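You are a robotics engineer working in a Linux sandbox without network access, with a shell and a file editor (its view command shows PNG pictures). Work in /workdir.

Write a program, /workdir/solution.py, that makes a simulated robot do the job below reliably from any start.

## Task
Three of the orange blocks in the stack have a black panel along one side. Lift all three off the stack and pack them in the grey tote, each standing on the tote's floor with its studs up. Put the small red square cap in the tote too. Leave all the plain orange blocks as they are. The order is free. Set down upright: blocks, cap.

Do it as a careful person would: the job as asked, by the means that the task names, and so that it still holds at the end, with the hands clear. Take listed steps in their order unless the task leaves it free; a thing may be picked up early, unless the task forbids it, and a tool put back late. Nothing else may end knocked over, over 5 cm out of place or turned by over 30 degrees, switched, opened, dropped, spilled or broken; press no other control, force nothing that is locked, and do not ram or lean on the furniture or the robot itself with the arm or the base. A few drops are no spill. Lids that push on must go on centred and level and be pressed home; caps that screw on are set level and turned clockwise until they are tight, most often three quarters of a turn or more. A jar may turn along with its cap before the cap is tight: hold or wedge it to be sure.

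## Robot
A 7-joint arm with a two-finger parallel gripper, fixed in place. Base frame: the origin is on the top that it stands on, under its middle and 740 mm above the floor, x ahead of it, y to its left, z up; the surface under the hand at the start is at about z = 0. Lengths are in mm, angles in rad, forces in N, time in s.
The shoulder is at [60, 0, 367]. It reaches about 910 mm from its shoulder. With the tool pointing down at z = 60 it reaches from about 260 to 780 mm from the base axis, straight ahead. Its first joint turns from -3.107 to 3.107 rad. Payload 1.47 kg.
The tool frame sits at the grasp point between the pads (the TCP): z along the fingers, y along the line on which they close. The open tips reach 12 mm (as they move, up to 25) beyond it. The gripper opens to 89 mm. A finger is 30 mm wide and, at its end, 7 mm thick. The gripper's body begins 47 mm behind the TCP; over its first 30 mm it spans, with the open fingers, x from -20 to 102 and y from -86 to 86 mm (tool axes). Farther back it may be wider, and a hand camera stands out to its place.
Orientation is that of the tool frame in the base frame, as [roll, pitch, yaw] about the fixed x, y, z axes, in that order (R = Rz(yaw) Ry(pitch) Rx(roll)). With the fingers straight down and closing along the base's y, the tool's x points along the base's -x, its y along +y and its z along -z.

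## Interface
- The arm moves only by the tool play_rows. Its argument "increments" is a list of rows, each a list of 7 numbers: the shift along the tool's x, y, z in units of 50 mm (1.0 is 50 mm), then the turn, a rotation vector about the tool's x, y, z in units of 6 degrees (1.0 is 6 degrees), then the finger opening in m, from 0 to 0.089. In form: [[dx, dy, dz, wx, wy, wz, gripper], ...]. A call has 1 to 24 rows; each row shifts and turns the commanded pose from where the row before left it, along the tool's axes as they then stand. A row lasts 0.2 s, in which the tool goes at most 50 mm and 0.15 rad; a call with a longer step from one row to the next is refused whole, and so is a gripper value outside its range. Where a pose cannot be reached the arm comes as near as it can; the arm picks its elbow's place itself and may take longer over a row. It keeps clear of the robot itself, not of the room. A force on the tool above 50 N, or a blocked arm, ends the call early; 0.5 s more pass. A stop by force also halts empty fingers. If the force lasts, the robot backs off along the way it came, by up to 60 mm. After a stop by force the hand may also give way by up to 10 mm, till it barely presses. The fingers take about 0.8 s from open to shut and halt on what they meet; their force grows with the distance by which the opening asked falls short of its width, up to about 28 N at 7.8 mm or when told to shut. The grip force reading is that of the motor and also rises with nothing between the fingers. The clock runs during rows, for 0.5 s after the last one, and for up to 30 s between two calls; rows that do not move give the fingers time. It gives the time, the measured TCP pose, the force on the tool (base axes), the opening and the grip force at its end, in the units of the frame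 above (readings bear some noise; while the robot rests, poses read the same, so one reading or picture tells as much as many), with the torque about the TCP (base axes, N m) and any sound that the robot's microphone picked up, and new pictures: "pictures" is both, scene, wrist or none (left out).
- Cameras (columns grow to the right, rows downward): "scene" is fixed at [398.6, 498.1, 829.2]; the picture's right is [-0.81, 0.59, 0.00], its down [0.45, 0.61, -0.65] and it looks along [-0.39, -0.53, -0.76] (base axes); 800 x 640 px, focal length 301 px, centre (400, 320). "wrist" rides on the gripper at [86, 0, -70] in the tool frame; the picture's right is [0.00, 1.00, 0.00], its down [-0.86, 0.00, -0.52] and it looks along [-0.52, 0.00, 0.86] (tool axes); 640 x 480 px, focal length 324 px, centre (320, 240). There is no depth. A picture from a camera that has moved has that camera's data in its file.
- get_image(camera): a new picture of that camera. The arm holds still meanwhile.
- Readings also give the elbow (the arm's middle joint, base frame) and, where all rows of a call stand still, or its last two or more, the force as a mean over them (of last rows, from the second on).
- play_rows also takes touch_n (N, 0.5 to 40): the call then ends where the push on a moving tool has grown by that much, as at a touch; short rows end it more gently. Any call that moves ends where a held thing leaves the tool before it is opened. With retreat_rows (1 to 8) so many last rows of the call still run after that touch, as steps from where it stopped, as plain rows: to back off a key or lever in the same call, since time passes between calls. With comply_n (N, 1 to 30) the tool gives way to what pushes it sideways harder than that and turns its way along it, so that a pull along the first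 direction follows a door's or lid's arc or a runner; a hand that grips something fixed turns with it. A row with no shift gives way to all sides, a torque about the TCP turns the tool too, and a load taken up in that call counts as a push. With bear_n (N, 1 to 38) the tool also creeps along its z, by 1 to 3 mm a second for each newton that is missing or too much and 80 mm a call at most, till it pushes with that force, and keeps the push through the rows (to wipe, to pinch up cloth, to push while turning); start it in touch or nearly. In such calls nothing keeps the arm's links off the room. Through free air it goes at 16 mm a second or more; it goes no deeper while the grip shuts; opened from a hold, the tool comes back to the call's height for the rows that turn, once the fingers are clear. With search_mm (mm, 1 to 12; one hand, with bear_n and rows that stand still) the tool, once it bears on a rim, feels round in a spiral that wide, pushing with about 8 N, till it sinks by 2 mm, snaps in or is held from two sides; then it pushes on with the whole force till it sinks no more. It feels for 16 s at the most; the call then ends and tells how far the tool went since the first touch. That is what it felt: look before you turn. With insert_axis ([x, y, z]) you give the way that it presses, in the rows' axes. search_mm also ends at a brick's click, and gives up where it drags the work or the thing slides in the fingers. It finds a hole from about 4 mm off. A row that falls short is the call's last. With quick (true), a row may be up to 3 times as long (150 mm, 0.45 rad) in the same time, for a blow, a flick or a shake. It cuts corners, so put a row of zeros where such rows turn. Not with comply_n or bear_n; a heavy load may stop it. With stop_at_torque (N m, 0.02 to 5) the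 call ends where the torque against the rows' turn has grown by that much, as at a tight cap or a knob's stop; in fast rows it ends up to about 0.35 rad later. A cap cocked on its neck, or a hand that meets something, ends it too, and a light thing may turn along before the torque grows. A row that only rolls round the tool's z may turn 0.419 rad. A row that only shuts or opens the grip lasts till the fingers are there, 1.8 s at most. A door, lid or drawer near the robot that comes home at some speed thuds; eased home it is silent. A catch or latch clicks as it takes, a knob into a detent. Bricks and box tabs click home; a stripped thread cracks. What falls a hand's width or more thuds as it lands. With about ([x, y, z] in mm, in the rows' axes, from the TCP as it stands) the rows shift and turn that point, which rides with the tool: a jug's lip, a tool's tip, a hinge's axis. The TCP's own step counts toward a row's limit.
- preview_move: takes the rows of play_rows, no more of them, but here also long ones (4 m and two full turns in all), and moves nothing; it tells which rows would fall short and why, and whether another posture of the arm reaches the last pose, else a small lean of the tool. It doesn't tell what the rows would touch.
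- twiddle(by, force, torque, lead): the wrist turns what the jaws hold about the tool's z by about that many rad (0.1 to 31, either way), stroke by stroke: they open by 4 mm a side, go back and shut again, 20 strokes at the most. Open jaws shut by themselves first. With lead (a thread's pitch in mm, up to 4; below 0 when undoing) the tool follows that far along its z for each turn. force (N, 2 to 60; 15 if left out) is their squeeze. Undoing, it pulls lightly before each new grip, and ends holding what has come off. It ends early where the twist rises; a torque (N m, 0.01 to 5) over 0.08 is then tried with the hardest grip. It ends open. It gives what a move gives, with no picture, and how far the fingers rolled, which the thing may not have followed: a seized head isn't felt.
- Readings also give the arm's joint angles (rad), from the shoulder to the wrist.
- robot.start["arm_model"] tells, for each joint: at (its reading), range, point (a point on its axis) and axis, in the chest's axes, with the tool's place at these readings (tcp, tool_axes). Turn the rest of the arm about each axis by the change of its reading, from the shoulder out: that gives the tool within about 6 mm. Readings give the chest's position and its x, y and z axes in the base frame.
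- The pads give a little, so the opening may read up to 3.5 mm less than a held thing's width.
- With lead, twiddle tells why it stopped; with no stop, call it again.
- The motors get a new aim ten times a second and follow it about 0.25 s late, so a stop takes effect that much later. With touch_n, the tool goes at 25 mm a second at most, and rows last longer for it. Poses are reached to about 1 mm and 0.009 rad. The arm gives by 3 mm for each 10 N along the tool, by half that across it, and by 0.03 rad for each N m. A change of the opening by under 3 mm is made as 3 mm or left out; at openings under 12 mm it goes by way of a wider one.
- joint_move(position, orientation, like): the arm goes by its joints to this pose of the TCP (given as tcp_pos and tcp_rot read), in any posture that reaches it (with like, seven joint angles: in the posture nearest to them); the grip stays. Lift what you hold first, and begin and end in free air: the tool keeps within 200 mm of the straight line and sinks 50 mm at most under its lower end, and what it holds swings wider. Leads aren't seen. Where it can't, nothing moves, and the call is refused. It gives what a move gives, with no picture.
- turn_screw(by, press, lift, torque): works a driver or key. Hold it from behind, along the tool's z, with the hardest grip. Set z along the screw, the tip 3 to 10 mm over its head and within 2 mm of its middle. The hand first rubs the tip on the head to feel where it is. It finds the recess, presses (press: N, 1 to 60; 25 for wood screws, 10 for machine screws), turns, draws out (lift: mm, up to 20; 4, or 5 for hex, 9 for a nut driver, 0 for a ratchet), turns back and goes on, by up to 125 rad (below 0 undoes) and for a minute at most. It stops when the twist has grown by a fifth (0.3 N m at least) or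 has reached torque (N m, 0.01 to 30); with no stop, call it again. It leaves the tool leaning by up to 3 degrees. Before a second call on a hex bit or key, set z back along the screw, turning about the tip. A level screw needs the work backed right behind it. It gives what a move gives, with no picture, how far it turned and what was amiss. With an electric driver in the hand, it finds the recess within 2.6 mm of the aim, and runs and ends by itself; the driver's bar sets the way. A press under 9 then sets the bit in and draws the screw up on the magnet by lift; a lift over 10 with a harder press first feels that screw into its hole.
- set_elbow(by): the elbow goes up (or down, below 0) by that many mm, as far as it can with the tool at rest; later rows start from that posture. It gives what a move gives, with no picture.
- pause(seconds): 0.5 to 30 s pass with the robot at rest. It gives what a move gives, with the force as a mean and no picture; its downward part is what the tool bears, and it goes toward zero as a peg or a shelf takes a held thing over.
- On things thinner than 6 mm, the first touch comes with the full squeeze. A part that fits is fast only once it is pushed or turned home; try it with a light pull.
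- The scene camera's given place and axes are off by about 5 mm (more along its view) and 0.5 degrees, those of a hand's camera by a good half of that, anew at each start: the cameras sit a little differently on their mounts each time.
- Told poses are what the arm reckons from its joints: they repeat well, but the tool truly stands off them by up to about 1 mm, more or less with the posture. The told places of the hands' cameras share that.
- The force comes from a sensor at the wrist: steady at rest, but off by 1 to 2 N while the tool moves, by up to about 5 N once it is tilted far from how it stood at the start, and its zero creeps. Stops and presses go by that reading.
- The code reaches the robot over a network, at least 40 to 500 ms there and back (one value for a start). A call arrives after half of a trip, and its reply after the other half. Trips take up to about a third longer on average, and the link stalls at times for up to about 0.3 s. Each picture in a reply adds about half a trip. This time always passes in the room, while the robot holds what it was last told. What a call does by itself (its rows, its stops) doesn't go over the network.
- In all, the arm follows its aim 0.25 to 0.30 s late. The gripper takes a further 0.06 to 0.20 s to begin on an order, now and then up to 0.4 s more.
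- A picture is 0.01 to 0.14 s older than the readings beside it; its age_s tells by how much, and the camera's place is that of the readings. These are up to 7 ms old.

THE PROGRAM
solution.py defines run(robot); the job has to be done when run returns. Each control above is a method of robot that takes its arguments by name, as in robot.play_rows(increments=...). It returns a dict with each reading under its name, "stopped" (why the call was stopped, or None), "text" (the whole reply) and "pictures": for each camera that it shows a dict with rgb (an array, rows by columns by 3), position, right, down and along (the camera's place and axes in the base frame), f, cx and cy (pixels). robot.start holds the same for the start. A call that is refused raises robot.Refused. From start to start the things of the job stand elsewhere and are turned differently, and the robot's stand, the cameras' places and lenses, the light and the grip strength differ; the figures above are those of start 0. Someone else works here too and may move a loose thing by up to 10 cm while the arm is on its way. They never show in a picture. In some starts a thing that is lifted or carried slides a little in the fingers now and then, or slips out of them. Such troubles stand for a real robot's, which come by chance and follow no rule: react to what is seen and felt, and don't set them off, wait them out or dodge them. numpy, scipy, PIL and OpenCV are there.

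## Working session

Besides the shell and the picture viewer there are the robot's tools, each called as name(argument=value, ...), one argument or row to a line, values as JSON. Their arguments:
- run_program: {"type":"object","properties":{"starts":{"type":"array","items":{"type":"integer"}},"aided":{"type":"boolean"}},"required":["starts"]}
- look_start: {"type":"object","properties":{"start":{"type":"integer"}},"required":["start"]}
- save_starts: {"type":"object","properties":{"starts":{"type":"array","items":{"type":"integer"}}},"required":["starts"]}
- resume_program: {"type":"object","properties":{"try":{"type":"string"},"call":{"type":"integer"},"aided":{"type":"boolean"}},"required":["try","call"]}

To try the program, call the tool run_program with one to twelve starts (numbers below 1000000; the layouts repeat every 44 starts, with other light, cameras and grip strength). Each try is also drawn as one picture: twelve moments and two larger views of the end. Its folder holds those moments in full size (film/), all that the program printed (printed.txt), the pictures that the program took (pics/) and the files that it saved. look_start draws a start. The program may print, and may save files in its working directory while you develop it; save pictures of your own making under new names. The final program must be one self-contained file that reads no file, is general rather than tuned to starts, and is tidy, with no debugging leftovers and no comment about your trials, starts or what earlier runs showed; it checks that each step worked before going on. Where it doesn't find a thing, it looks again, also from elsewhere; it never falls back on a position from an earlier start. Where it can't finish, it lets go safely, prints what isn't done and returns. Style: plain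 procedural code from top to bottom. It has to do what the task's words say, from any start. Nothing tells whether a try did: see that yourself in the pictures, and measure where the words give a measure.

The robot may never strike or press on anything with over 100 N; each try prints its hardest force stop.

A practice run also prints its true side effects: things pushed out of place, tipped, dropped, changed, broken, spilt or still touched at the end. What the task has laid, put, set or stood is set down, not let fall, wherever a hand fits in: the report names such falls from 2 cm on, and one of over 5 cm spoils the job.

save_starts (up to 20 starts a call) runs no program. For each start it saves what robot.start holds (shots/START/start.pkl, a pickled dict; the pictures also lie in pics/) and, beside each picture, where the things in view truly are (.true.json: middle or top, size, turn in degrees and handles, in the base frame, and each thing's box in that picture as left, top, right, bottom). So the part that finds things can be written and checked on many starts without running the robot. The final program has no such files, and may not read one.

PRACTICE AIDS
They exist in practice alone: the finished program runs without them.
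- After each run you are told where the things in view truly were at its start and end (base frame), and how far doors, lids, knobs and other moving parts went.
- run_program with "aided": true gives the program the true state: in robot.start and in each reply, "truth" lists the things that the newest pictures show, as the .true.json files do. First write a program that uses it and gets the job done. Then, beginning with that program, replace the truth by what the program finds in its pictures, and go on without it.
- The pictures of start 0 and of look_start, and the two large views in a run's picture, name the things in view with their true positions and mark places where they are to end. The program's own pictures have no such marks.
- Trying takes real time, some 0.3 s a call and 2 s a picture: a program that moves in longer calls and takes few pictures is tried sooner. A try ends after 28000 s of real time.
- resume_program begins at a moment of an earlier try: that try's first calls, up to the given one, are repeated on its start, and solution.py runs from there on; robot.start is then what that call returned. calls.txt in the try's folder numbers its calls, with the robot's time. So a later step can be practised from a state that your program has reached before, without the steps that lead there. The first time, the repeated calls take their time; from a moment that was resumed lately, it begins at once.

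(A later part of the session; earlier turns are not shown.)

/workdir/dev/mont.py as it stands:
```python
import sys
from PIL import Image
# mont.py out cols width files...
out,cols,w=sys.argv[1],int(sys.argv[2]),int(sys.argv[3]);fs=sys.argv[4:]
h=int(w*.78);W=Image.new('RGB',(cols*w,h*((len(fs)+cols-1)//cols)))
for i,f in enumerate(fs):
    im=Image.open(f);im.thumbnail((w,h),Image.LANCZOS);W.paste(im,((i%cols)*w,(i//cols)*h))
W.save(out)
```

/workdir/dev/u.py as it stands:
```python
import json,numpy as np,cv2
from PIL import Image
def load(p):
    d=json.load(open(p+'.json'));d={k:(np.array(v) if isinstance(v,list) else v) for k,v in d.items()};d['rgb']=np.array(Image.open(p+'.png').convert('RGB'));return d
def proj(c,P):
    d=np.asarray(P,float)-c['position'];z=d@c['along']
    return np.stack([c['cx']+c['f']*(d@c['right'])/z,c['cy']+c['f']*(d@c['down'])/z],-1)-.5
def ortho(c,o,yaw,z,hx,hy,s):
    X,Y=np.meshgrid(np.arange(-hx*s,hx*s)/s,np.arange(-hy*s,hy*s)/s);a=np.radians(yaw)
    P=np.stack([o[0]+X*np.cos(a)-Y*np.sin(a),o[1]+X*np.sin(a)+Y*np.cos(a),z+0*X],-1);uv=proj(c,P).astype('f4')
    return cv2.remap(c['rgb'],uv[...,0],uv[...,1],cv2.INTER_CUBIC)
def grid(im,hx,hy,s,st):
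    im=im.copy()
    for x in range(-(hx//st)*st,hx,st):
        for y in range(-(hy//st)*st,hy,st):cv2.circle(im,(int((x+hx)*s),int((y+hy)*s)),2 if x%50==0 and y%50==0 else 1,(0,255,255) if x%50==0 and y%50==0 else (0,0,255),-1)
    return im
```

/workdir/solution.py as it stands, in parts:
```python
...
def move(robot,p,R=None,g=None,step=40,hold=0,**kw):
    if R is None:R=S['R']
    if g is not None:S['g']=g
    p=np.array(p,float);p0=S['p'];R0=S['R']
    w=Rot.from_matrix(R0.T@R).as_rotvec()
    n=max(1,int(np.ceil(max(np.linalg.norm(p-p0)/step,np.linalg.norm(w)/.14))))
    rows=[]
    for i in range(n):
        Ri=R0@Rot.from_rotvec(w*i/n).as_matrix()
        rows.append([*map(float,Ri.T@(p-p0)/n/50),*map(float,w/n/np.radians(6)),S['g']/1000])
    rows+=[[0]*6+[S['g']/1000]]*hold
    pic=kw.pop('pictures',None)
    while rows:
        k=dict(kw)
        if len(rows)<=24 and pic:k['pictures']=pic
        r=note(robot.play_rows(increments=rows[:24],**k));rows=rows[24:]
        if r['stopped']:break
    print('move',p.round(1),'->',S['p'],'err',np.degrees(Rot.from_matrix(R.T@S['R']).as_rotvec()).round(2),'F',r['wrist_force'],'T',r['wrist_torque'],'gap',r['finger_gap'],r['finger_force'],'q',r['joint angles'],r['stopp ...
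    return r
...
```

View /tmp/a.png

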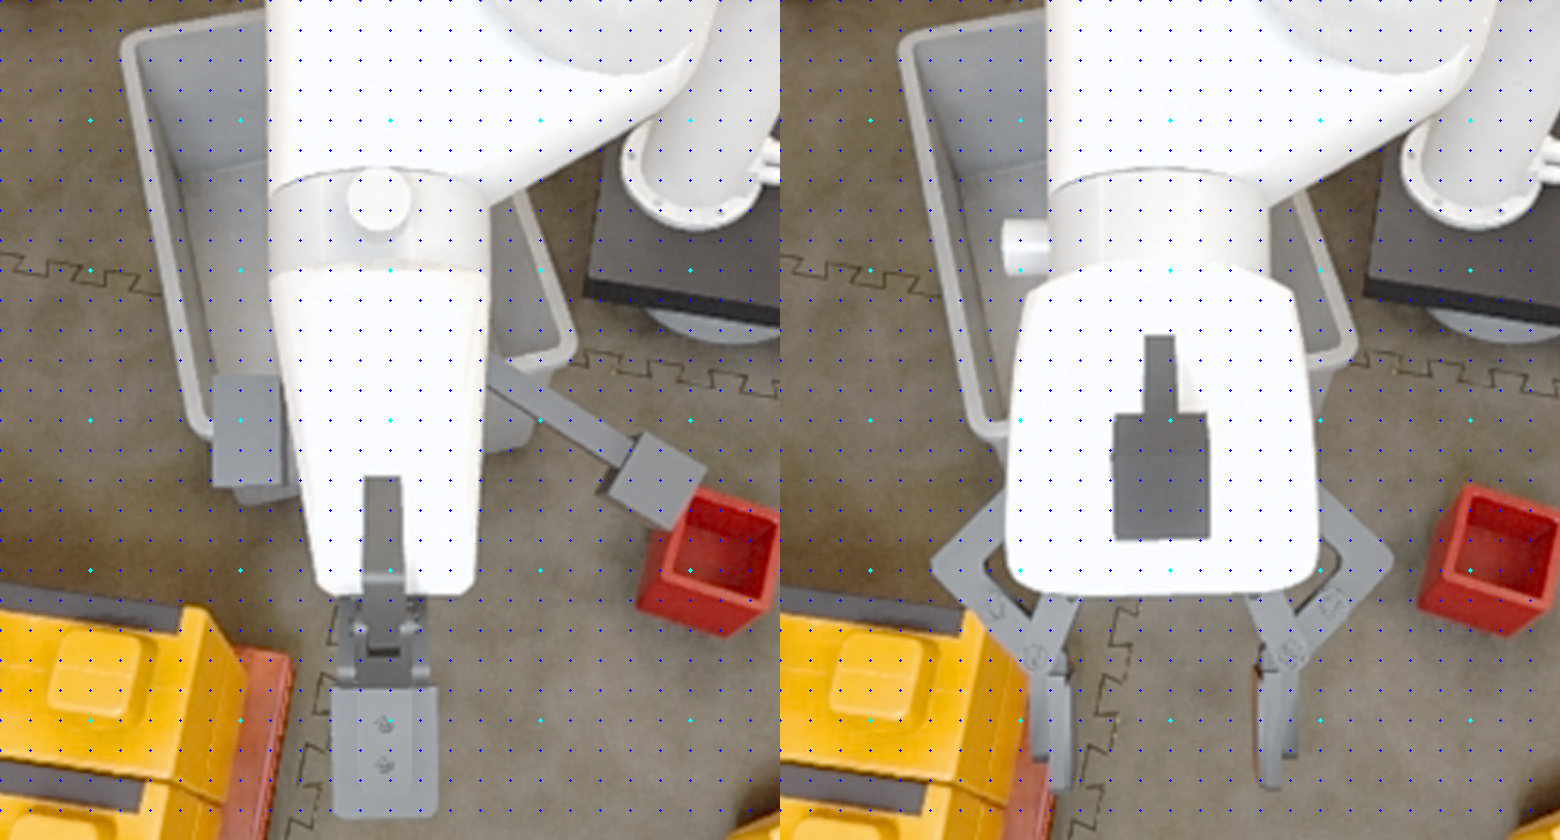

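```bash
cd /workdir
cat > dev/core.py <<'E'
"""Packs the three panelled blocks and the red cap into the grey tote.

The tote's floor has room for the three blocks only, so the cap, which has a
socket underneath, is stood on one of their studs. Lengths are in mm. A pose is
a 4 x 4 matrix in the base frame.
"""
import itertools

import cv2
import numpy as np
from scipy.spatial.transform import Rotation

# A block's frame lies in the middle of its top face, x along its length.
BLOCK_HALF = np.array([101.5, 50.7])
BLOCK_HEIGHT = 101.6
STUD_X, STUD_HEIGHT, STUD_WIDTH = 50.5, 25.4, 54.0
STACK_TOP = 260.6
# The frames of the tote and the cap lie in the middle of their rims.
TOTE_OUTER, TOTE_INNER = np.array([199.0, 149.0]), np.array([187.5, 137.5])
TOTE_HEIGHT, TOTE_FLOOR = 180.0, 4.0
CAP_HALF, CAP_WALL, CAP_HEIGHT = 43.0, 8.0, 94.0

# Ways to fill the tote: x, y and heading of each block in the tote's frame.
LAYOUTS = [[(112, 0, 90), (-61.5, 62, 0), (-61.5, -62, 0)],
           [(-112, 0, 90), (61.5, 62, 0), (61.5, -62, 0)],
           [(-118, 0, 90), (0, 0, 90), (118, 0, 90)]]

SHOULDER = np.array([60.0, 0.0, 367.0])
UPPER_ARM, FOREARM, WRIST_OFFSET, HAND_LENGTH = 297.7, 351.2, 76.0, 247.0
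CAMERA_AT = np.array([86.0, 0.0, -70.0])
CAMERA_ALONG = np.array([-0.5175, 0.0, 0.8557])
UP = np.array([0.0, 0.0, 1.0])

# The newest readings and what is known about the room.
state = {}


# ---------------------------------------------------------------- geometry

def pose(position=(0, 0, 0), yaw=0.0):
    """An upright pose, its heading in degrees."""
    result = turn("z", yaw)
    result[:3, 3] = position
    return result


def turn(axis, degrees):
    result = np.eye(4)
    result[:3, :3] = Rotation.from_euler(axis, degrees, degrees=True).as_matrix()
    return result


def shifted(poses, offset):
    result = np.array(poses, float)
    result[..., :3, 3] += offset
    return result


def carried(frame, points):
    """Points given in a frame (or in each of several), in its parent's frame."""
    return np.asarray(points, float) @ np.swapaxes(frame[..., :3, :3], -1, -2) + frame[..., None, :3, 3]


def heading(frame):
    return np.degrees(np.arctan2(frame[1, 0], frame[0, 0]))


def tilt(frame):
    return np.degrees(np.arccos(np.clip(frame[2, 2], -1, 1)))


def apart(one, other):
    """Level distance between two poses."""
    return np.linalg.norm(one[:2, 3] - other[:2, 3])


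def unit(vectors):
    return vectors / (np.linalg.norm(vectors, axis=-1, keepdims=True) + 1e-9)


def dot(a, b):
    return np.sum(a * b, axis=-1)


def wrapped(angle, period=2 * np.pi):
    return (angle + period / 2) % period - period / 2


inverse = np.linalg.inv


# ---------------------------------------------------------------- arm model

def postures(tools):
    """Elbow-up joint angles for tool poses, with the places of elbow and wrist."""
    axis = tools[:, :3, 2]
    flange = tools[:, :3, 3] - HAND_LENGTH * axis - SHOULDER
    forearm = unit(flange * [1, 1, 0])
    for _ in range(20):
        offset = unit(forearm - dot(forearm, axis)[:, None] * axis)
        wrist = flange - WRIST_OFFSET * offset
        out = unit(wrist * [1, 1, 0])
        reach = np.clip(np.linalg.norm(wrist, axis=1), 60, UPPER_ARM + FOREARM - 0.5)
        slope = np.arctan2(wrist[:, 2], dot(wrist, out))
        upper = slope + np.arccos((UPPER_ARM**2 + reach**2 - FOREARM**2) / (2 * UPPER_ARM * reach))
        lower = slope - np.arccos((FOREARM**2 + reach**2 - UPPER_ARM**2) / (2 * FOREARM * reach)) - 0.2225
        forearm = out * np.cos(lower)[:, None] + UP * np.sin(lower)[:, None]
    side = np.cross(UP, out)
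    hinge = unit(np.cross(forearm, axis))
    shoulder = np.pi / 2 - upper - 0.1773
    joints = np.stack([np.arctan2(out[:, 1], out[:, 0]), shoulder, 0 * shoulder, np.pi / 2 - shoulder - lower,
                       np.arctan2(dot(np.cross(side, hinge), forearm), dot(side, hinge)),
                       np.arccos(np.clip(dot(forearm, axis), -1, 1)),
                       np.arctan2(-dot(offset, tools[:, :3, 1]), dot(offset, tools[:, :3, 0]))], axis=1)
    elbow = UPPER_ARM * (out * np.cos(upper)[:, None] + UP * np.sin(upper)[:, None])
    return joints, elbow + SHOULDER, wrist + SHOULDER


def ramp(value, fine, limit):
    """A cost that is 0 up to `fine`, 1 at `limit` and infinite beyond it."""
    share = np.maximum((value - fine) / (limit - fine), 0)
    return np.where(share > 1, np.inf, share**2)


def strain(tools):
    """How awkward tool poses are for the arm; infinite where out of its reach."""
    joints, _, wrist = postures(tools)
    reach = np.linalg.norm(wrist - SHOULDER, axis=1)
    return (ramp(reach, 625, 645) + ramp(reach, 300, 245)
            + ramp(np.linalg.norm((wrist - SHOULDER)[:, :2], axis=1), 220, 150)
            + ramp(np.abs(joints[:, 0]), 1.8, 2.3) + ramp(joints[:, 1], -0.5, -0.9)
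            + ramp(np.abs(joints[:, 4]), 1.0, 2.0)
            + ramp(joints[:, 5], 0.6, 0.25) + ramp(joints[:, 5], 1.9, 2.3)
            + ramp(np.abs(joints[:, 6]), 2.4, 2.9))


def tip_length(gap):
    """How far the finger tips stand beyond the TCP at this opening."""
    return np.sqrt(55**2 - (gap / 2 - 9)**2) - 30


def hand_balls(gap):
    """Balls (x, y, z, radius in the tool frame) that outline the hand."""
    balls = [(90, 0, -79, 19), (60, 0, -102, 10), (-43, 0, -88, 17), (-43, 0, -108, 17),
             (0, 0, -160, 42), (0, 0, -200, 45), (0, 0, -245, 50)]
    for side in (-1, 1):
        balls += [(x, side * (gap / 2 + 5), z, 5) for x in (-11, 11) for z in (tip_length(gap) - 5, 0)]
        balls += [(0, side * (gap / 2 + 10), -22, 13), (0, side * (0.42 * gap + 32), -38, 9),
                  (0, side * (0.34 * gap + 49), -53, 7), (0, side * 29, -68, 27),
                  (0, side * 22, -100, 33), (0, side * 12, -130, 38)]
    return np.array(balls, float)


def box_distance(points, boxes):
    """Signed distance from points to the nearest of the boxes (pose, half sizes)."""
    nearest = np.full(points.shape[:-1], np.inf)
    for frame, half in boxes:
        over = np.abs((points - frame[:3, 3]) @ frame[:3, :3]) - half
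        distance = np.linalg.norm(np.maximum(over, 0), axis=-1) + np.minimum(over.max(axis=-1), 0)
        nearest = np.minimum(nearest, distance)
    return nearest


def clearance(tools, gap, boxes):
    """Least distance of hand and forearm from the boxes and the table, for each tool pose."""
    balls = hand_balls(gap)
    _, elbow, wrist = postures(tools)
    arm = np.stack([wrist + share * (elbow - wrist) for share in (0, 0.25, 0.5, 0.75)], axis=1)
    points = np.concatenate([carried(tools, balls[:, :3]), arm], axis=1)
    radii = np.concatenate([balls[:, 3], [62, 62, 70, 80]])
    return (np.minimum(box_distance(points, boxes), points[..., 2]) - radii).min(axis=1)


def tote_boxes(tote):
    boxes = []
    for side in (-1, 1):
        middle = side * (TOTE_OUTER + TOTE_INNER) / 2
        boxes.append((tote @ pose((middle[0], 0, -TOTE_HEIGHT / 2)), (7, TOTE_OUTER[1], TOTE_HEIGHT / 2)))
        boxes.append((tote @ pose((0, middle[1], -TOTE_HEIGHT / 2)), (TOTE_OUTER[0], 7, TOTE_HEIGHT / 2)))
    return boxes


def block_box(block):
    return (block @ pose((0, 0, (STUD_HEIGHT - BLOCK_HEIGHT) / 2)),
            (*BLOCK_HALF, (BLOCK_HEIGHT + STUD_HEIGHT) / 2))


# ---------------------------------------------------------------- grips

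def stud_grip(side, lean, roll):
    """The tool's pose in a block's frame, closing lengthwise on the stud at +x."""
    grip = turn("y", roll) @ turn("z", 90 * side) @ turn("x", 180) @ turn("y", lean)
    tip = tip_length(STUD_WIDTH)
    corners = carried(grip, [(x, y, tip) for x in (-15, 15) for y in (-33, 33)])
    contact = carried(grip, [(-np.clip(lean, -11, 11), 0, tip)])[0]
    return shifted(grip, (STUD_X - contact[0], -contact[1], 1.5 - corners[:, 2].min()))


def stud_grips():
    """Grips on a stud with their costs. Leaning ones serve what is very far or near."""
    choices = list(itertools.product((-1, 1), (-15, 0, 15, 25, 35, 44), (-3, 0, 3, 5, 7, 9)))
    return (np.array([stud_grip(*choice) for choice in choices]),
            np.array([(lean != 0) + (lean / 35)**2 + (roll / 4)**2 for _, lean, roll in choices]))


def wall_grips():
    """Grips on the wall at the cap's +x side with their costs."""
    choices = list(itertools.product((-1, 1), (-15, 0, 15, 25, 35)))
    return (np.array([pose((CAP_HALF - CAP_WALL / 2, 0, -4), 90 * side) @ pose((-0.3 * lean, 0, 0))
                      @ turn("x", 180) @ turn("y", lean) for side, lean in choices]),
            np.array([(lean / 25)**2 for _, lean in choices]))


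def grip_costs(thing, grips, gap, boxes, lift):
    """What it costs to hold a thing at this pose by each grip, and `lift` above it."""
    tools = thing @ grips
    room = np.minimum(clearance(tools, gap, boxes), clearance(shifted(tools, UP * lift / 2), gap, boxes))
    return strain(tools) + strain(shifted(tools, UP * lift)) + 2 * ramp(room, 18, 5)


def slot_poses(tote, slot):
    """Both ways round for a block in a slot; a crosswise one leaves room for the knuckles."""
    x, y, yaw = slot
    level = TOTE_FLOOR + BLOCK_HEIGHT - TOTE_HEIGHT
    return [tote @ pose((x, y, level), yaw + flip) @ pose((-9 if yaw else 0, 0, 0)) for flip in (0, 180)]


# ---------------------------------------------------------------- motion

def note(reply):
    tool = np.eye(4)
    tool[:3, :3] = Rotation.from_euler("xyz", reply["tcp_rot"]).as_matrix()
    tool[:3, 3] = reply["tcp_pos"]
    state.update(tool=tool, gap=reply["finger_gap"], joints=np.array(reply["joint angles"]),
                 force=np.array(reply.get("mean force", reply["wrist_force"])))
    return reply


def follow(robot, path, **options):
    """Plays a path of tool poses, one row each, till its end or a stop."""
    while True:
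        rows, last = [], state["tool"]
        for tool in path[:24]:
            step = inverse(last) @ tool
            spin = Rotation.from_matrix(step[:3, :3]).as_rotvec(degrees=True)
            rows.append([*(step[:3, 3] / 50).tolist(), *(spin / 6).tolist(), state["opening"] / 1000])
            last = tool
        reply = note(robot.play_rows(increments=rows, **options))
        path = path[24:]
        if reply["stopped"] or not len(path):
            return reply


def line(start, goal, step):
    spin = Rotation.from_matrix(start[:3, :3].T @ goal[:3, :3]).as_rotvec()
    way = goal[:3, 3] - start[:3, 3]
    count = int(max(np.linalg.norm(way) / step, np.linalg.norm(spin) / 0.1)) + 1
    path = []
    for share in np.arange(1, count + 1) / count:
        tool = shifted(start, share * way)
        tool[:3, :3] = start[:3, :3] @ Rotation.from_rotvec(share * spin).as_matrix()
        path.append(tool)
    return path


def move(robot, goal, step=25, **options):
    """Goes straight to a tool pose; tells whether it got there without a stop."""
    return not follow(robot, line(state["tool"], goal, step), **options)["stopped"]


def set_fingers(robot, opening):
    state["opening"] = opening
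    follow(robot, [state["tool"]] * 3)


def swing(robot, goal):
    """Goes to a tool pose by the joints, ending with the elbow up."""
    reply = note(robot.joint_move(position=goal[:3, 3].tolist(),
                                  orientation=Rotation.from_matrix(goal[:3, :3]).as_euler("xyz").tolist(),
                                  like=postures(goal[None])[0][0].tolist()))
    return not reply["stopped"]


def arc(start, goal):
    """An eased path round the shoulder that turns the hand the way its last joint allows."""
    ends = np.array([start, goal])
    places = ends[:, :3, 3] - SHOULDER * [1, 1, 0]
    radius, bearing = np.hypot(places[:, 0], places[:, 1]), np.arctan2(places[:, 1], places[:, 0])
    joints = postures(ends)[0]
    expected = np.diff(joints[:, 0] - joints[:, 6])[0]
    change = goal[:3, :3] @ start[:3, :3].T
    spin = expected + wrapped(np.arctan2(change[1, 0] - change[0, 1], change[0, 0] + change[1, 1]) - expected)
    rest = (Rotation.from_rotvec(-spin * UP) * Rotation.from_matrix(change)).as_rotvec()
    length = np.linalg.norm([np.ptp(radius), radius.max() * np.ptp(bearing), np.ptp(places[:, 2])])
    count = int(1.5 * max(length / 45, (abs(spin) + np.linalg.norm(rest)) / 0.13)) + 2
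    path = []
    for time in np.arange(1, count + 1) / count:
        share = time * time * (3 - 2 * time)
        mix = np.array([1 - share, share])
        tool = pose((SHOULDER[0] + mix @ radius * np.cos(mix @ bearing),
                     mix @ radius * np.sin(mix @ bearing), mix @ places[:, 2]))
        rotation = Rotation.from_rotvec(share * spin * UP) * Rotation.from_rotvec(share * rest)
        tool[:3, :3] = rotation.as_matrix() @ start[:3, :3]
        path.append(tool)
    return path


def view_pose(target, distance):
    """An easy tool pose from which the hand camera looks steeply down at a point."""
    bearing = np.degrees(np.arctan2(target[1], target[0] - SHOULDER[0]))
    choices = list(itertools.product((0, -45, 45, -90, 90), (-15, 0, 10, 20, 31, 40, 50, 60)))
    tools = np.array([turn("z", bearing + yaw) @ turn("x", 180) @ turn("y", lean) for yaw, lean in choices])
    tools = shifted(tools, target - tools[:, :3, :3] @ (CAMERA_AT + distance * CAMERA_ALONG))
    costs = strain(tools) + [((lean - 31) / 25)**2 + (yaw / 150)**2 for yaw, lean in choices]
    return tools[np.argmin(costs)] if np.isfinite(costs.min()) else None
E
cat > dev/aided.py <<'E'

import pickle
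def plan(blocks, tote, taken, boxes):
    grips, base = stud_grips()
    picks = [np.array([grip_costs(b @ turn("z", f), grips, 72, boxes, 35) for f in (0, 180)]) + base for b in blocks]
    best = (np.inf,)
    for n, layout in enumerate(LAYOUTS):
        if any(t not in layout for t in taken): continue
        free = [s for s in layout if s not in taken]
        puts = [np.array([grip_costs(p, grips, 66, boxes, 205) for p in slot_poses(tote, s)]) for s in free]
        for order in itertools.permutations(range(len(free)), len(blocks)):
            steps = []
            for i, j in enumerate(order):
                c = picks[i].min(0) + puts[j].min(0); g = np.argmin(c)
                steps.append((c[g], i, blocks[i] @ turn("z", 180 * np.argmin(picks[i][:, g])), g, free[j], np.argmin(puts[j][:, g])))
            total = sum(s[0] for s in steps) + (n == 2)
            if total < best[0]: best = (total, n, steps)
    return best
def stack_boxes(blocks):
    return [(blocks[1] @ pose((-102 * np.sign(blocks[1][:3,0]@(blocks[1][:3,3]-blocks[0][:3,3])), -360, -140)), (205, 412, 118))]
def from_truth(T):
    blocks = [pose(t['centre'][:2] + [STACK_TOP], t['yaw'] - 90) for t in T if t['name'] == 'star block']
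    tote = [pose(t['top'][:2] + [180], t['yaw']) for t in T if t['name'] == 'crate']
    cap = [pose(t['centre'][:2] + [94], t['yaw']) for t in T if t['name'] == 'cap marker']
    return blocks, (tote or [None])[0], (cap or [None])[0]
def plan_cap(cap, placed, boxes):
    grips, base = wall_grips()
    A = [cap @ turn('z', a) for a in (0, 90, 180, 270)]
    Bs = [b @ pose((x, 0, CAP_HEIGHT), a) for b in placed for x in (STUD_X, -STUD_X) for a in (0, 90, 180, 270)]
    pk = np.array([grip_costs(a, grips, 40, boxes, 130) for a in A]) + base
    pt = np.array([grip_costs(a, grips, 30, boxes, 110) for a in Bs])
    c = pk.min(0) + pt.min(0); g = np.argmin(c)
    return c[g], g, A[np.argmin(pk[:, g])], grips[g], Bs[np.argmin(pt[:, g])]
def run(robot):
    note(robot.start); state['opening'] = 89
    blocks, tote, cap = from_truth(robot.start['truth'])
    W = dict(tote=tote, cap=cap); log = []
    sb = stack_boxes(blocks); grips = stud_grips()[0]
    def snap(tag, which='wrist', held=None):
        r = follow(robot, [state['tool']], pictures=which)
        _, t, c = from_truth(r['truth'])
        for k, v in (('tote', t), ('cap', c)):
            if v is not None:
                if W[k] is not None and apart(v, W[k]) > 3 and not tag.startswith('cap_'): print('MOVED', k, W[k][:2, 3], v[:2, 3], heading(W[k]), heading(v))
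                W[k] = v
        log.append((tag, r, held)); s = ''
        if held is not None:
            P = state['tool'] @ inverse(held); nm = 'cap marker' if tag.startswith('cap') else 'star block'
            mid = carried(P, [(0, 0, -47 if nm[0] == 'c' else -38.1)])[0]
            ts = [t for t in r['truth'] if t['name'] == nm]
            if ts:
                t = min(ts, key=lambda t: np.linalg.norm(t['centre'] - mid))
                s = f"off {(P[:3,:3].T@(t['centre']-mid)).round()} yaw {wrapped(t['yaw']-heading(P),90):.0f} tilt {t['tilt']}"
        print(tag, r['clock'], 'gap', state['gap'], r['finger_force'], s)
    def mv(tag, goal, step=25, **o):
        r = follow(robot, line(state['tool'], goal, step) if isinstance(goal, np.ndarray) else goal, **o)
        if r['stopped'] or 'sound' in r['text']: print('  STOP', tag, r['clock'], r['tcp_pos'], r['finger_gap'], (r['stopped'] or '')[:90], [l for l in r['text'].split('\n') if 'sound' in l or 'heard' in l])
    taken = []; placed = []; left = list(blocks)
    try:
      for k in range(3):
        swing(robot, view_pose(W['tote'][:3, 3], 400)); snap('tote', 'both')
        total, n, steps = plan(left, W['tote'], taken, tote_boxes(W['tote']) + sb)
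        c, i, block, g, slot, flip = steps[0]; grip = grips[g]; print('PLAN', round(total, 1), n, g, slot)
        out = left.pop(0)[:3, 1]
        swing(robot, view_pose(block[:3, 3], 270)); snap('stack')
        swing(robot, shifted(block @ grip, UP * 35 )) if not np.isfinite(strain(shifted(block @ grip, UP * 70)[None])[0]) else swing(robot, shifted(block @ grip, UP * 70))
        state['opening'] = 74
        mv('down', block @ grip, 10, touch_n=5); set_fingers(robot, 0); snap('gripped', held=grip)
        mv('lift', shifted(block @ grip, UP * 35), 8); snap('lifted', held=grip)
        goal = slot_poses(W['tote'], slot)[flip]
        t1 = shifted(state['tool'], out * (110 if k < 2 else 120) + UP * 5); mv('out', t1, 20)
        inw = -unit((t1[:3, 3] - SHOULDER) * [1, 1, 0])
        for d in range(0, 200, 10):
            t2 = shifted(t1, UP * 110 + inw * d)
            if strain(t2[None])[0] < 1 + strain(t1[None])[0]: break
        mv('up', t2)
        mv('carry', arc(state['tool'], shifted(goal @ grip, UP * 215))); print('  q', state['joints'], postures(state['tool'][None])[0][0].round(2))
        swing(robot, shifted(goal @ grip, UP * 215)); snap('hover', 'both', grip)
        if state['gap'] < 30: print('LOST'); set_fingers(robot, 89); continue
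        goal = slot_poses(W['tote'], slot)[flip]
        mv('over', shifted(goal @ grip, UP * 200))
        mv('lower', shifted(goal @ grip, -UP * 5), 20, touch_n=4); snap('set', held=grip)
        set_fingers(robot, 66); mv('rise', shifted(state['tool'], UP * 40), 15);snap('released', held=grip)
        state['opening'] = 89; mv('rise', shifted(state['tool'], UP * 160), 40)
        taken.append(slot); placed.append(goal)
      swing(robot, view_pose(W['tote'][:3, 3], 400)); snap('tote', 'both'); rel = [inverse(W['tote']) @ p for p in placed]
      swing(robot, view_pose(W['cap'][:3, 3], 420)); snap('capview', 'both')
      c, g, cap, grip, goal = plan_cap(W['cap'], placed, tote_boxes(W['tote']) + [(shifted(f, UP * 45), h) for f, h in sb]); print('CAP', c, g)
      swing(robot, shifted(cap @ grip, UP * 230)); state['opening'] = 40
      mv('capover', shifted(cap @ grip, UP * 70)); snap('capnear')
      mv('capdown', cap @ grip, 10, touch_n=3); set_fingers(robot, 0); snap('cap_gripped', held=grip)
      mv('caplift', shifted(cap @ grip, UP * 230)); snap('cap_lifted', held=grip)
      mv('capcarry', arc(state['tool'], shifted(goal @ grip, UP * 125))); swing(robot, shifted(goal @ grip, UP * 125)); snap('cap_hover', held=grip)
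      mv('caplower', shifted(goal @ grip, -UP * 4), 10, touch_n=4); snap('cap_set', held=grip)
      set_fingers(robot, 30); mv('rise', shifted(state['tool'], UP * 120), 20); snap('cap_released', held=grip)
      set_fingers(robot, 89); swing(robot, view_pose(W['tote'][:3, 3], 400)); snap('cap_tote', 'both')
    finally:
        pickle.dump(log, open('log.pkl', 'wb'))
E
cat dev/core.py dev/aided.py > solution.py; python3 - <<'E'
import sys,json,time;sys.path.insert(0,'/workdir')
from solution import *
ch=list(itertools.product((-1, 1), (-15, 0, 15, 25, 35, 44), (-3, 0, 3, 5, 7, 9)));cc=list(itertools.product((-1, 1), (-15, 0, 15, 25, 35)))
for s in range(31):
    b,t,c=from_truth(json.load(open(f'/workdir/shots/{s}/pics/000_scene.true.json'))['things']);t0=time.time()
    r=plan(b,t,[],tote_boxes(t)+stack_boxes(b))
    if len(r)==1:print(s,'NONE');continue
    pc=plan_cap(c,[slot_poses(t,x[4])[x[5]] for x in r[2]],tote_boxes(t)+[(shifted(f,UP*45),h) for f,h in stack_boxes(b)])
    print(s,round(r[0],1),r[1],[(round(float(x[0]),1),ch[x[3]]) for x in r[2]],round(pc[0],1),cc[pc[1]],[view_pose(x[:3,3],d) is not None for x,d in ((t,400),(b[0],270),(c,420))].count(True),round(time.time()-t0,2))
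E
```

```text
0 1.9 0 [(1.9, (1, 15, 3)), (0.0, (1, 0, 0)), (0.0, (1, 0, 0))] 1.7 (1, -15) 3 0.25
1 5.6 0 [(5.5, (1, 44, 5)), (0.0, (1, 0, 0)), (0.0, (1, 0, 0))] 0.4 (1, -15) 3 0.24
2 2.5 1 [(1.7, (-1, -15, 0)), (0.1, (-1, 0, 0)), (0.7, (1, 0, 0))] 1.0 (-1, -15) 3 0.24
3 0.9 0 [(0.5, (-1, 0, 0)), (0.0, (-1, 0, 0)), (0.4, (1, 0, 0))] 2.1 (1, 25) 3 0.24
4 5.5 2 [(2.8, (1, 44, 0)), (0.2, (1, 0, 0)), (1.5, (1, 25, 0))] 0.4 (-1, -15) 3 0.23
5 7.0 1 [(6.0, (1, 44, 5)), (0.9, (-1, 0, 0)), (0.0, (-1, 0, 0))] 2.4 (1, 25) 3 0.24
6 2.4 2 [(0.1, (1, 0, 0)), (0.1, (-1, 0, 0)), (1.2, (-1, 15, 0))] 1.1 (-1, 25) 3 0.23
7 4.1 2 [(1.5, (1, 25, 0)), (0.1, (1, 0, 0)), (1.5, (1, 15, 0))] 0.0 (-1, 0) 3 0.24
8 5.6 1 [(5.5, (1, 44, 5)), (0.0, (-1, 0, 0)), (0.0, (1, 0, 0))] 2.9 (1, 25) 3 0.23
9 5.8 0 [(5.6, (1, 44, 5)), (0.2, (-1, 0, 0)), (0.0, (1, 0, 0))] 0.2 (-1, 0) 3 0.23
10 1.1 0 [(0.0, (-1, 0, 0)), (0.1, (-1, 0, 0)), (0.9, (-1, 0, 0))] 0.4 (-1, -15) 3 0.23
11 1.7 0 [(1.2, (-1, -15, 0)), (0.1, (-1, 0, 0)), (0.4, (1, 0, 0))] 0.4 (-1, -15) 3 0.23
12 1.6 1 [(1.3, (1, 0, 3)), (0.0, (1, 0, 0)), (0.3, (-1, 0, 0))] 0.4 (-1, -15) 3 0.24
13 5.8 1 [(5.6, (1, 44, 5)), (0.2, (-1, 0, 0)), (0.0, (1, 0, 0))] 0.1 (-1, 0) 3 0.27
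14 1.5 0 [(0.2, (1, 0, 0)), (0.1, (-1, 0, 0)), (1.2, (-1, 15, 0))] 1.9 (1, 25) 3 0.29
15 0.9 0 [(0.9, (-1, 0, 3)), (0.0, (-1, 0, 0)), (0.0, (1, 0, 0))] 2.3 (1, 25) 3 0.29
16 1.6 0 [(1.2, (-1, 0, 3)), (0.2, (-1, 0, 0)), (0.2, (1, 0, 0))] 1.1 (1, -15) 3 0.28
17 5.8 0 [(2.8, (1, 44, 0)), (0.1, (1, 0, 0)), (3.0, (1, 25, -3))] 0.6 (1, -15) 3 0.23
18 1.3 0 [(0.9, (-1, 0, 0)), (0.2, (1, 0, 0)), (0.1, (-1, 0, 0))] 0.4 (-1, -15) 3 0.23
19 5.4 1 [(5.4, (1, 44, 5)), (0.0, (1, 0, 0)), (0.0, (1, 0, 0))] 0.4 (-1, -15) 3 0.24
20 0.5 1 [(0.0, (1, 0, 0)), (0.2, (1, 0, 0)), (0.2, (-1, 0, 0))] 0.3 (-1, 0) 3 0.27
21 1.7 1 [(1.3, (-1, -15, 0)), (0.2, (-1, 0, 0)), (0.2, (1, 0, 0))] 0.4 (-1, -15) 3 0.24
22 0.2 1 [(0.2, (-1, 0, 0)), (0.0, (1, 0, 0)), (0.0, (-1, 0, 0))] 2.2 (1, 25) 3 0.24
23 1.3 2 [(0.2, (1, 0, 0)), (0.0, (-1, 0, 0)), (0.0, (-1, 0, 0))] 0.4 (-1, -15) 3 0.23
24 7.1 2 [(6.0, (1, 44, 5)), (0.0, (-1, 0, 0)), (0.0, (1, 0, 0))] 0.1 (-1, 0) 3 0.23
25 6.5 0 [(6.5, (1, 44, 5)), (0.0, (-1, 0, 0)), (0.0, (1, 0, 0))] 0.1 (-1, 0) 3 0.23
26 2.7 0 [(0.9, (1, 0, 0)), (0.2, (1, 0, 0)), (1.5, (1, 25, 0))] 0.0 (-1, 0) 3 0.23
27 6.0 0 [(5.8, (1, 44, 5)), (0.0, (-1, 0, 0)), (0.2, (1, 0, 0))] 0.3 (-1, 0) 3 0.23
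28 2.8 1 [(0.1, (1, 0, 0)), (0.7, (-1, 0, 0)), (2.0, (-1, 15, 0))] 0.4 (-1, -15) 3 0.23
29 1.8 1 [(0.4, (1, 0, 0)), (0.2, (-1, 0, 0)), (1.2, (-1, 15, 0))] 0.0 (-1, 0) 3 0.23
30 5.5 1 [(5.5, (1, 44, 5)), (0.0, (1, 0, 0)), (0.0, (1, 0, 0))] 2.6 (1, 25) 3 0.23
```

run_program(
  starts=[0,1,4,6],
  aided=true,
)

```text
start 0: the program ran to its end; ended at 210 s after 89 calls; force stops 0; side effects: none; picture: runs/007_start0/film.png
truly, at the start (base frame, mm): star block middle [264.0, -735.0, 222.0], turned 42.0 degrees; crate top [551.0, -368.0, 4.0], turned -155.0 degrees; star block middle [126.0, -584.0, 222.0], turned 42.0 degrees; star block middle [50.0, -653.0, 222.0], turned 42.0 degrees; cap marker middle [158.0, -225.0, 47.0], turned -153.0 degrees; grey tote middle [551.0, -368.0, 90.0], turned -155.0 degrees
truly, at the end (base frame, mm): star block middle [633.0, -398.0, 68.0], turned 115.0 degrees; crate top [551.0, -368.0, 4.0], turned -155.0 degrees; star block middle [447.0, -406.0, 68.0], turned 25.0 degrees; star block middle [581.0, -286.0, 68.0], turned 115.0 degrees; cap marker middle [588.0, -419.0, 153.0], turned 115.0 degrees; grey tote middle [551.0, -368.0, 90.0], turned -155.0 degrees
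tote 4.9 gap 88.8 0.1 
PLAN 1.9 0 50 (-61.5, 62, 0)
stack 8.5 gap 88.8 0.1 
gripped 18.1 gap 53.1 27.4 off [-0.  0.  1.] yaw -0 tilt 0
lifted 21.4 gap 53.1 27.7 off [-1. -0.  1.] yaw 0 tilt 0
  q [-0.871  0.534  0.297  1.351 -0.264  1.028  0.613] [-0.66  0.52  0.    1.36 -0.08  1.01  0.52]
hover 32.8 gap 53.1 27.6 off [-1. -0.  0.] yaw 1 tilt 0
  STOP lower 43.8 [587.4, -424.1, 133.2] 53.1 stopped in row 11: the force on the tool changed by as much as was asked; the commanded po []
set 45.0 gap 53.1 27.4 off [-1.  0.  1.] yaw 0 tilt 0
released 49.6 gap 66.3 0.0 off [ -1.  -0. -38.] yaw 0 tilt 0
tote 54.8 gap 88.8 0.1 
PLAN 0.0 0 43 (112, 0, 90)
stack 60.0 gap 88.8 0.0 
gripped 70.6 gap 53.1 27.9 off [-0.  1. -1.] yaw 0 tilt 0
lifted 73.8 gap 53.1 27.1 off [ 0. -0. -1.] yaw -0 tilt 0
  q [-0.897  0.478  0.08   1.354 -0.037  1.307 -1.25 ] [-0.84  0.48  0.    1.35  0.    1.31 -1.27]
hover 83.6 gap 53.1 27.5 off [-0.  0. -0.] yaw 0 tilt 0
  STOP lower 94.4 [467.6, -452.2, 129.7] 53.1 stopped in row 11: the force on the tool changed by as much as was asked; the commanded po []
set 95.5 gap 53.1 27.6 off [-0.  1. -0.] yaw 1 tilt 0
released 100.2 gap 65.7 0.0 off [ -0.   1. -40.] yaw -0 tilt 0
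tote 105.8 gap 88.8 0.2 
PLAN 0.0 0 43 (-61.5, -62, 0)
stack 111.2 gap 88.8 0.0 
gripped 120.5 gap 53.1 27.9 off [-0. -1. -1.] yaw -0 tilt 0
lifted 123.8 gap 53.1 28.1 off [-0. -1.  0.] yaw -0 tilt 1
  q [-0.937  0.346  0.435  1.583 -0.152  1.246  0.663] [-0.58  0.32  0.    1.59  0.    1.24  0.57]
hover 135.8 gap 53.1 28.0 off [ 0. -1. -0.] yaw -0 tilt 0
  STOP lower 146.6 [534.8, -308.5, 129.5] 53.1 stopped in row 11: the force on the tool changed by as much as was asked; the commanded po []
set 147.8 gap 53.1 27.7 off [-0. -0.  0.] yaw 0 tilt 0
released 152.6 gap 65.7 0.0 off [ -1.  -0. -39.] yaw 0 tilt 0
tote 157.6 gap 88.8 0.0 
capview 162.7 gap 88.8 0.0 
CAP 1.6957893467902436 5
capnear 170.3 gap 39.6 0.0 
cap_gripped 177.6 gap 7.9 27.6 off [ 0. -1.  1.] yaw 0 tilt 0
cap_lifted 181.8 gap 7.9 28.0 off [-0. -1.  1.] yaw 0 tilt 0
cap_hover 189.4 gap 7.9 27.8 off [ 1. -1.  1.] yaw 0 tilt 0
  STOP caplower 196.0 [566.0, -386.0, 194.6] 7.9 stopped in row 13: the force on the tool changed by as much as was asked; the commanded po []
cap_set 197.2 gap 7.9 28.2 off [-0. -2.  1.] yaw 0 tilt 0
cap_released 202.7 gap 30.0 0.1 off [  -0.   -2. -119.] yaw -0 tilt 0
cap_tote 209.4 gap 88.8 0.0

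start 1: the program ran to its end; ended at 187 s after 84 calls; force stops 0; side effects: star blockb2 tipped; star blockb2 was dropped, not set down; star block was let fall 20 cm into its place; picture: runs/007_start1/film.png
truly, at the start (base frame, mm): star block middle [807.0, -333.0, 222.0], turned 87.0 degrees; crate top [610.0, 112.0, 4.0], turned -147.0 degrees; star block middle [602.0, -323.0, 222.0], turned 87.0 degrees; star block middle [598.0, -426.0, 222.0], turned 87.0 degrees; cap marker middle [282.0, -188.0, 47.0], turned 155.0 degrees; grey tote middle [610.0, 112.0, 90.0], turned -147.0 degrees
truly, at the end (base frame, mm): star block middle [696.0, 96.0, 68.0], turned 124.0 degrees; crate top [610.0, 113.0, 4.0], turned -147.0 degrees; star block middle [610.0, -149.0, 51.0], turned -76.0 degrees; star block middle [628.0, 199.0, 68.0], turned 123.0 degrees; cap marker middle [653.0, 66.0, 153.0], turned 123.0 degrees; grey tote middle [610.0, 113.0, 90.0], turned -147.0 degrees
tote 4.8 gap 88.9 0.0 
PLAN 5.6 0 69 (-61.5, 62, 0)
stack 8.8 gap 88.9 0.0 
gripped 17.1 gap 52.6 20.9 off [-1. -0.  0.] yaw 0 tilt 0
lifted 20.1 gap 52.6 20.4 off [-1. -0.  1.] yaw 1 tilt 0
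  q [ 0.169  0.239  0.195  1.85  -0.951  1.023  1.892] [ 0.34  0.23  0.    1.86 -0.91  0.99  1.87]
hover 30.8 gap 52.6 21.3 off [-1. -1.  0.] yaw 1 tilt 0
  STOP lower 41.5 [647.5, 72.2, 136.3] 52.6 stopped in row 11: the force on the tool changed by as much as was asked; the commanded po []
set 42.6 gap 52.6 20.9 off [-1. -1.  0.] yaw 1 tilt 0
released 47.2 gap 65.9 0.1 off [ -2.  -1. -40.] yaw 1 tilt 0
tote 54.2 gap 88.9 0.0 
PLAN 0.0 0 43 (112, 0, 90)
stack 57.5 gap 88.9 0.0 
gripped 66.3 gap 53.0 20.8 off [-1. -0. -0.] yaw -0 tilt 0
lifted 69.4 gap 53.0 20.9 off [-1. -0.  0.] yaw -0 tilt 0
  STOP out 71.7 [557.7, -221.6, 322.5] 0.0 stopped in row 6: the held thing left the tool; the commanded pose is now the measured one ['heard: thud']
  q [-0.258  0.023  0.295  1.967 -0.007  1.155 -0.541] [ 0.03  0.02  0.    1.96 -0.    1.16 -0.54]
hover 83.0 gap 0.0 14.9 off [  70.  175. -215.] yaw 1 tilt 0
LOST
tote 88.4 gap 88.9 0.1 
PLAN 0.0 0 43 (-61.5, -62, 0)
stack 93.6 gap 88.9 0.1 
gripped 102.5 gap 53.0 20.9 off [-0.  0.  0.] yaw -0 tilt 0
lifted 105.5 gap 53.0 21.0 off [ 0. -0.  0.] yaw -0 tilt 0
  q [ 0.007  0.281  0.354  1.658 -0.106  1.215  1.386] [ 0.32  0.26  0.    1.66 -0.    1.21  1.32]
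hover 117.4 gap 47.6 17.1 off [  1.  -0. -20.] yaw 0 tilt 2
  STOP lower 127.1 [585.0, 171.8, 150.9] 47.6 stopped in row 10: the force on the tool changed by as much as was asked; the commanded po []
set 128.2 gap 47.6 16.1 off [  1.  -0. -20.] yaw 0 tilt 1
released 132.7 gap 65.9 0.0 off [  0.   0. -62.] yaw 0 tilt 0
tote 138.2 gap 88.9 0.1 
capview 143.0 gap 88.9 0.1 
CAP 0.3674722461719176 5
capnear 150.5 gap 40.6 0.1 
cap_gripped 157.2 gap 8.2 20.6 off [ 1. -1. -0.] yaw -0 tilt 0
cap_lifted 161.2 gap 8.2 20.5 off [ 0. -2.  0.] yaw -0 tilt 0
cap_hover 168.7 gap 8.2 21.0 off [ 0. -1. -0.] yaw 0 tilt 0
  STOP caplower 175.1 [623.4, 40.2, 195.4] 8.2 stopped in row 13: the force on the tool changed by as much as was asked; the commanded po []
cap_set 176.1 gap 8.2 21.0 off [ 0. -1.  1.] yaw 0 tilt 0
cap_released 181.2 gap 30.4 0.1 off [   0.   -0. -120.] yaw -0 tilt 0
cap_tote 186.5 gap 88.5 0.1

start 4: the program ran to its end; ended at 205 s after 92 calls; force stops 0; side effects: none; picture: runs/007_start4/film.png
truly, at the start (base frame, mm): star block middle [657.0, -583.0, 222.0], turned 87.0 degrees; crate top [360.0, -136.0, 4.0], turned -114.0 degrees; star block middle [452.0, -573.0, 222.0], turned 87.0 degrees; star block middle [448.0, -676.0, 222.0], turned 87.0 degrees; cap marker middle [1.0, -354.0, 47.0], turned 8.0 degrees; block middle [-137.0, -624.0, 64.0], turned 148.0 degrees
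truly, at the end (base frame, mm): star block middle [399.0, -25.0, 68.0], turned -114.0 degrees; star block middle [303.0, -241.0, 68.0], turned -114.0 degrees; star block middle [351.0, -133.0, 68.0], turned -114.0 degrees; cap marker middle [446.0, -45.0, 153.0], turned -24.0 degrees; grey tote middle [360.0, -136.0, 90.0], turned -114.0 degrees
tote 3.6 gap 88.8 0.1 
PLAN 5.5 2 67 (-118, 0, 90)
stack 8.0 gap 88.8 0.0 
gripped 16.4 gap 53.2 27.4 off [-1. -0. -0.] yaw 0 tilt 0
lifted 19.1 gap 53.2 27.2 off [-0. -0. -1.] yaw 0 tilt 0
  q [-0.133 -0.29  -0.375  2.4    0.723  1.189 -1.977] [-0.55 -0.26 -0.    2.39  0.81  1.26 -2.05]
hover 33.5 gap 53.2 27.6 off [-0. -1. -0.] yaw 1 tilt 0
  STOP lower 43.6 [443.6, -51.9, 134.0] 53.2 stopped in row 11: the force on the tool changed by as much as was asked; the commanded po []
set 44.5 gap 53.2 27.5 off [-1. -1. -0.] yaw 0 tilt 0
released 48.3 gap 65.5 0.1 off [ -0.  -1. -40.] yaw 0 tilt 0
tote 56.5 gap 88.3 0.0 
PLAN 2.7 2 43 (118, 0, 90)
stack 60.7 gap 88.3 0.1 
gripped 69.5 gap 52.8 28.3 off [-0.  0. -2.] yaw -0 tilt 0
lifted 72.1 gap 52.8 27.6 off [-0.  1. -2.] yaw -0 tilt 0
  q [-0.862 -0.279  0.12   2.279  0.031  1.136 -1.909] [-0.73 -0.28 -0.    2.28 -0.01  1.14 -1.88]
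hover 86.4 gap 52.8 27.6 off [ 0. -0. -1.] yaw -0 tilt 0
  STOP lower 96.5 [349.1, -261.3, 130.9] 52.8 stopped in row 11: the force on the tool changed by as much as was asked; the commanded po []
set 97.4 gap 52.8 27.7 off [-0.  0. -1.] yaw -0 tilt 0
released 101.3 gap 66.5 0.1 off [  0.   1. -41.] yaw -0 tilt 0
tote 109.3 gap 88.8 0.1 
PLAN 2.5 2 55 (0, 0, 90)
stack 113.5 gap 88.8 0.0 
gripped 121.4 gap 53.2 27.9 off [-0. -0. -1.] yaw 0 tilt 0
lifted 124.1 gap 53.2 27.5 off [-0. -1. -1.] yaw 0 tilt 1
  q [-0.641 -0.278 -0.031  2.297  0.438  1.271 -1.986] [-0.67 -0.28 -0.    2.29  0.44  1.27 -1.99]
hover 138.1 gap 53.2 27.7 off [-1. -2. -1.] yaw -0 tilt 0
  STOP lower 148.3 [397.8, -151.5, 134.5] 53.2 stopped in row 11: the force on the tool changed by as much as was asked; the commanded po []
set 149.2 gap 53.2 27.4 off [-0. -1. -1.] yaw 0 tilt 0
released 153.1 gap 66.5 0.0 off [  1.  -2. -41.] yaw 0 tilt 0
tote 161.4 gap 88.8 0.1 
capview 165.6 gap 88.8 0.0 
CAP 0.36 0
capnear 170.2 gap 39.6 0.0 
cap_gripped 176.6 gap 7.9 27.8 off [ 0.  0. -0.] yaw -0 tilt 0
cap_lifted 180.3 gap 7.9 28.1 off [-0.  0. -0.] yaw -0 tilt 0
cap_hover 188.1 gap 7.9 27.6 off [ 1.  1. -0.] yaw 0 tilt 0
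  STOP caplower 194.3 [479.4, -64.3, 195.4] 7.9 stopped in row 13: the force on the tool changed by as much as was asked; the commanded po []
cap_set 195.2 gap 7.9 28.0 off [ 1. -0.  1.] yaw -0 tilt 0
cap_released 199.9 gap 30.0 0.0 off [   0.    0. -119.] yaw -0 tilt 0
cap_tote 204.6 gap 88.3 0.2

start 6: the program ran to its end; ended at 207 s after 92 calls; force stops 0; side effects: none; picture: runs/007_start6/film.png
truly, at the start (base frame, mm): star block middle [144.0, 583.0, 222.0], turned -93.0 degrees; crate top [434.0, 93.0, 4.0], turned 105.0 degrees; star block middle [348.0, 573.0, 222.0], turned -93.0 degrees; star block middle [353.0, 676.0, 222.0], turned -93.0 degrees; cap marker middle [779.0, 375.0, 47.0], turned 149.0 degrees; block middle [143.0, 583.0, 121.0], turned -93.0 degrees; block middle [147.0, 686.0, 222.0], turned -93.0 degrees; block middle [348.0, 573.0, 121.0], turned -93.0 degrees; block middle [152.0, 789.0, 222.0], turned -93.0 degrees; block middle [357.0, 779.0, 222.0], turned -93.0 degrees
truly, at the end (base frame, mm): star block middle [454.0, -22.0, 68.0], turned -75.0 degrees; star block middle [395.0, 204.0, 68.0], turned 105.0 degrees; star block middle [425.0, 89.0, 68.0], turned 105.0 degrees; cap marker middle [505.0, -11.0, 153.0], turned 15.0 degrees; grey tote middle [434.0, 93.0, 90.0], turned 105.0 degrees
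tote 5.5 gap 88.7 0.0 
PLAN 2.4 2 43 (-118, 0, 90)
stack 9.5 gap 88.7 0.1 
gripped 18.5 gap 53.6 27.6 off [ 0.  1. -0.] yaw -0 tilt 0
lifted 21.5 gap 53.6 28.3 off [-0.  1. -0.] yaw -0 tilt 1
  q [ 0.695 -0.115 -0.688  2.094 -0.077  1.134 -1.791] [-0.02 -0.09 -0.    2.1   0.    1.13 -1.86]
hover 34.0 gap 52.1 24.1 off [-0.  1. -5.] yaw -0 tilt 1
  STOP lower 44.3 [503.8, -10.7, 133.3] 52.1 stopped in row 11: the force on the tool changed by as much as was asked; the commanded po []
set 45.3 gap 52.1 24.1 off [-0.  2. -4.] yaw 0 tilt 0
released 49.7 gap 65.5 0.0 off [  0.   1. -44.] yaw 0 tilt 0
tote 57.1 gap 88.7 0.0 
PLAN 2.3 2 7 (118, 0, 90)
stack 60.8 gap 88.7 0.1 
gripped 69.3 gap 53.6 27.6 off [-1. -0. -0.] yaw 0 tilt 0
lifted 72.2 gap 53.2 27.0 off [-0. -0. -0.] yaw 0 tilt 0
  q [ 0.705 -0.101 -0.182  2.1   -0.017  1.147  1.838] [ 0.52 -0.1  -0.    2.1   0.    1.15  1.82]
hover 87.0 gap 53.2 27.0 off [-0. -0. -0.] yaw -0 tilt 0
  STOP lower 97.5 [443.7, 217.7, 129.1] 53.2 stopped in row 11: the force on the tool changed by as much as was asked; the commanded po []
set 98.5 gap 53.2 27.7 off [ 0. -0.  1.] yaw -0 tilt 0
released 102.8 gap 65.5 0.1 off [ -0.  -1. -39.] yaw 0 tilt 0
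tote 107.5 gap 88.7 0.0 
PLAN 2.2 2 13 (0, 0, 90)
stack 111.2 gap 88.7 0.0 
gripped 119.9 gap 53.2 27.4 off [-0. -0. -0.] yaw -0 tilt 0
lifted 122.9 gap 53.2 27.2 off [-1. -0. -0.] yaw 0 tilt 0
  q [ 0.761 -0.15  -0.377  2.145 -0.335  1.192  1.834] [ 0.36 -0.14 -0.    2.15 -0.28  1.18  1.79]
hover 138.2 gap 50.0 26.9 off [  1.  -0. -12.] yaw 0 tilt 1
  STOP lower 148.1 [474.5, 97.9, 149.5] 48.5 stopped in row 11: the force on the tool changed by as much as was asked; the commanded po []
set 149.1 gap 48.5 22.7 off [  1.  -0. -17.] yaw 0 tilt 0
released 153.6 gap 65.5 0.1 off [  1.  -1. -57.] yaw 0 tilt 0
tote 158.1 gap 88.7 0.1 
capview 161.9 gap 88.7 0.1 
CAP 1.0835689918759273 3
capnear 167.6 gap 39.5 0.2 
cap_gripped 174.3 gap 8.0 27.7 off [-1. -0.  0.] yaw 0 tilt 0
cap_lifted 178.5 gap 8.0 28.1 off [-0. -1.  1.] yaw -0 tilt 0
cap_hover 189.0 gap 8.0 28.4 off [-0. -1.  1.] yaw -0 tilt 0
  STOP caplower 195.4 [540.8, 7.3, 195.5] 8.0 stopped in row 13: the force on the tool changed by as much as was asked; the commanded po []
cap_set 196.4 gap 8.0 27.8 off [-0. -1.  0.] yaw 0 tilt 0
cap_released 201.1 gap 30.0 0.0 off [   1.   -1. -119.] yaw -0 tilt 0
cap_tote 206.2 gap 88.7 0.1
```

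```bash
cd /workdir
cat > dev/quiet.py <<'E'

import builtins
def print(*a):
    with open('log.txt', 'a') as f: builtins.print(*a, file=f)
E
cat dev/core.py dev/quiet.py dev/aided.py > solution.py
```

```text
(no output)
```

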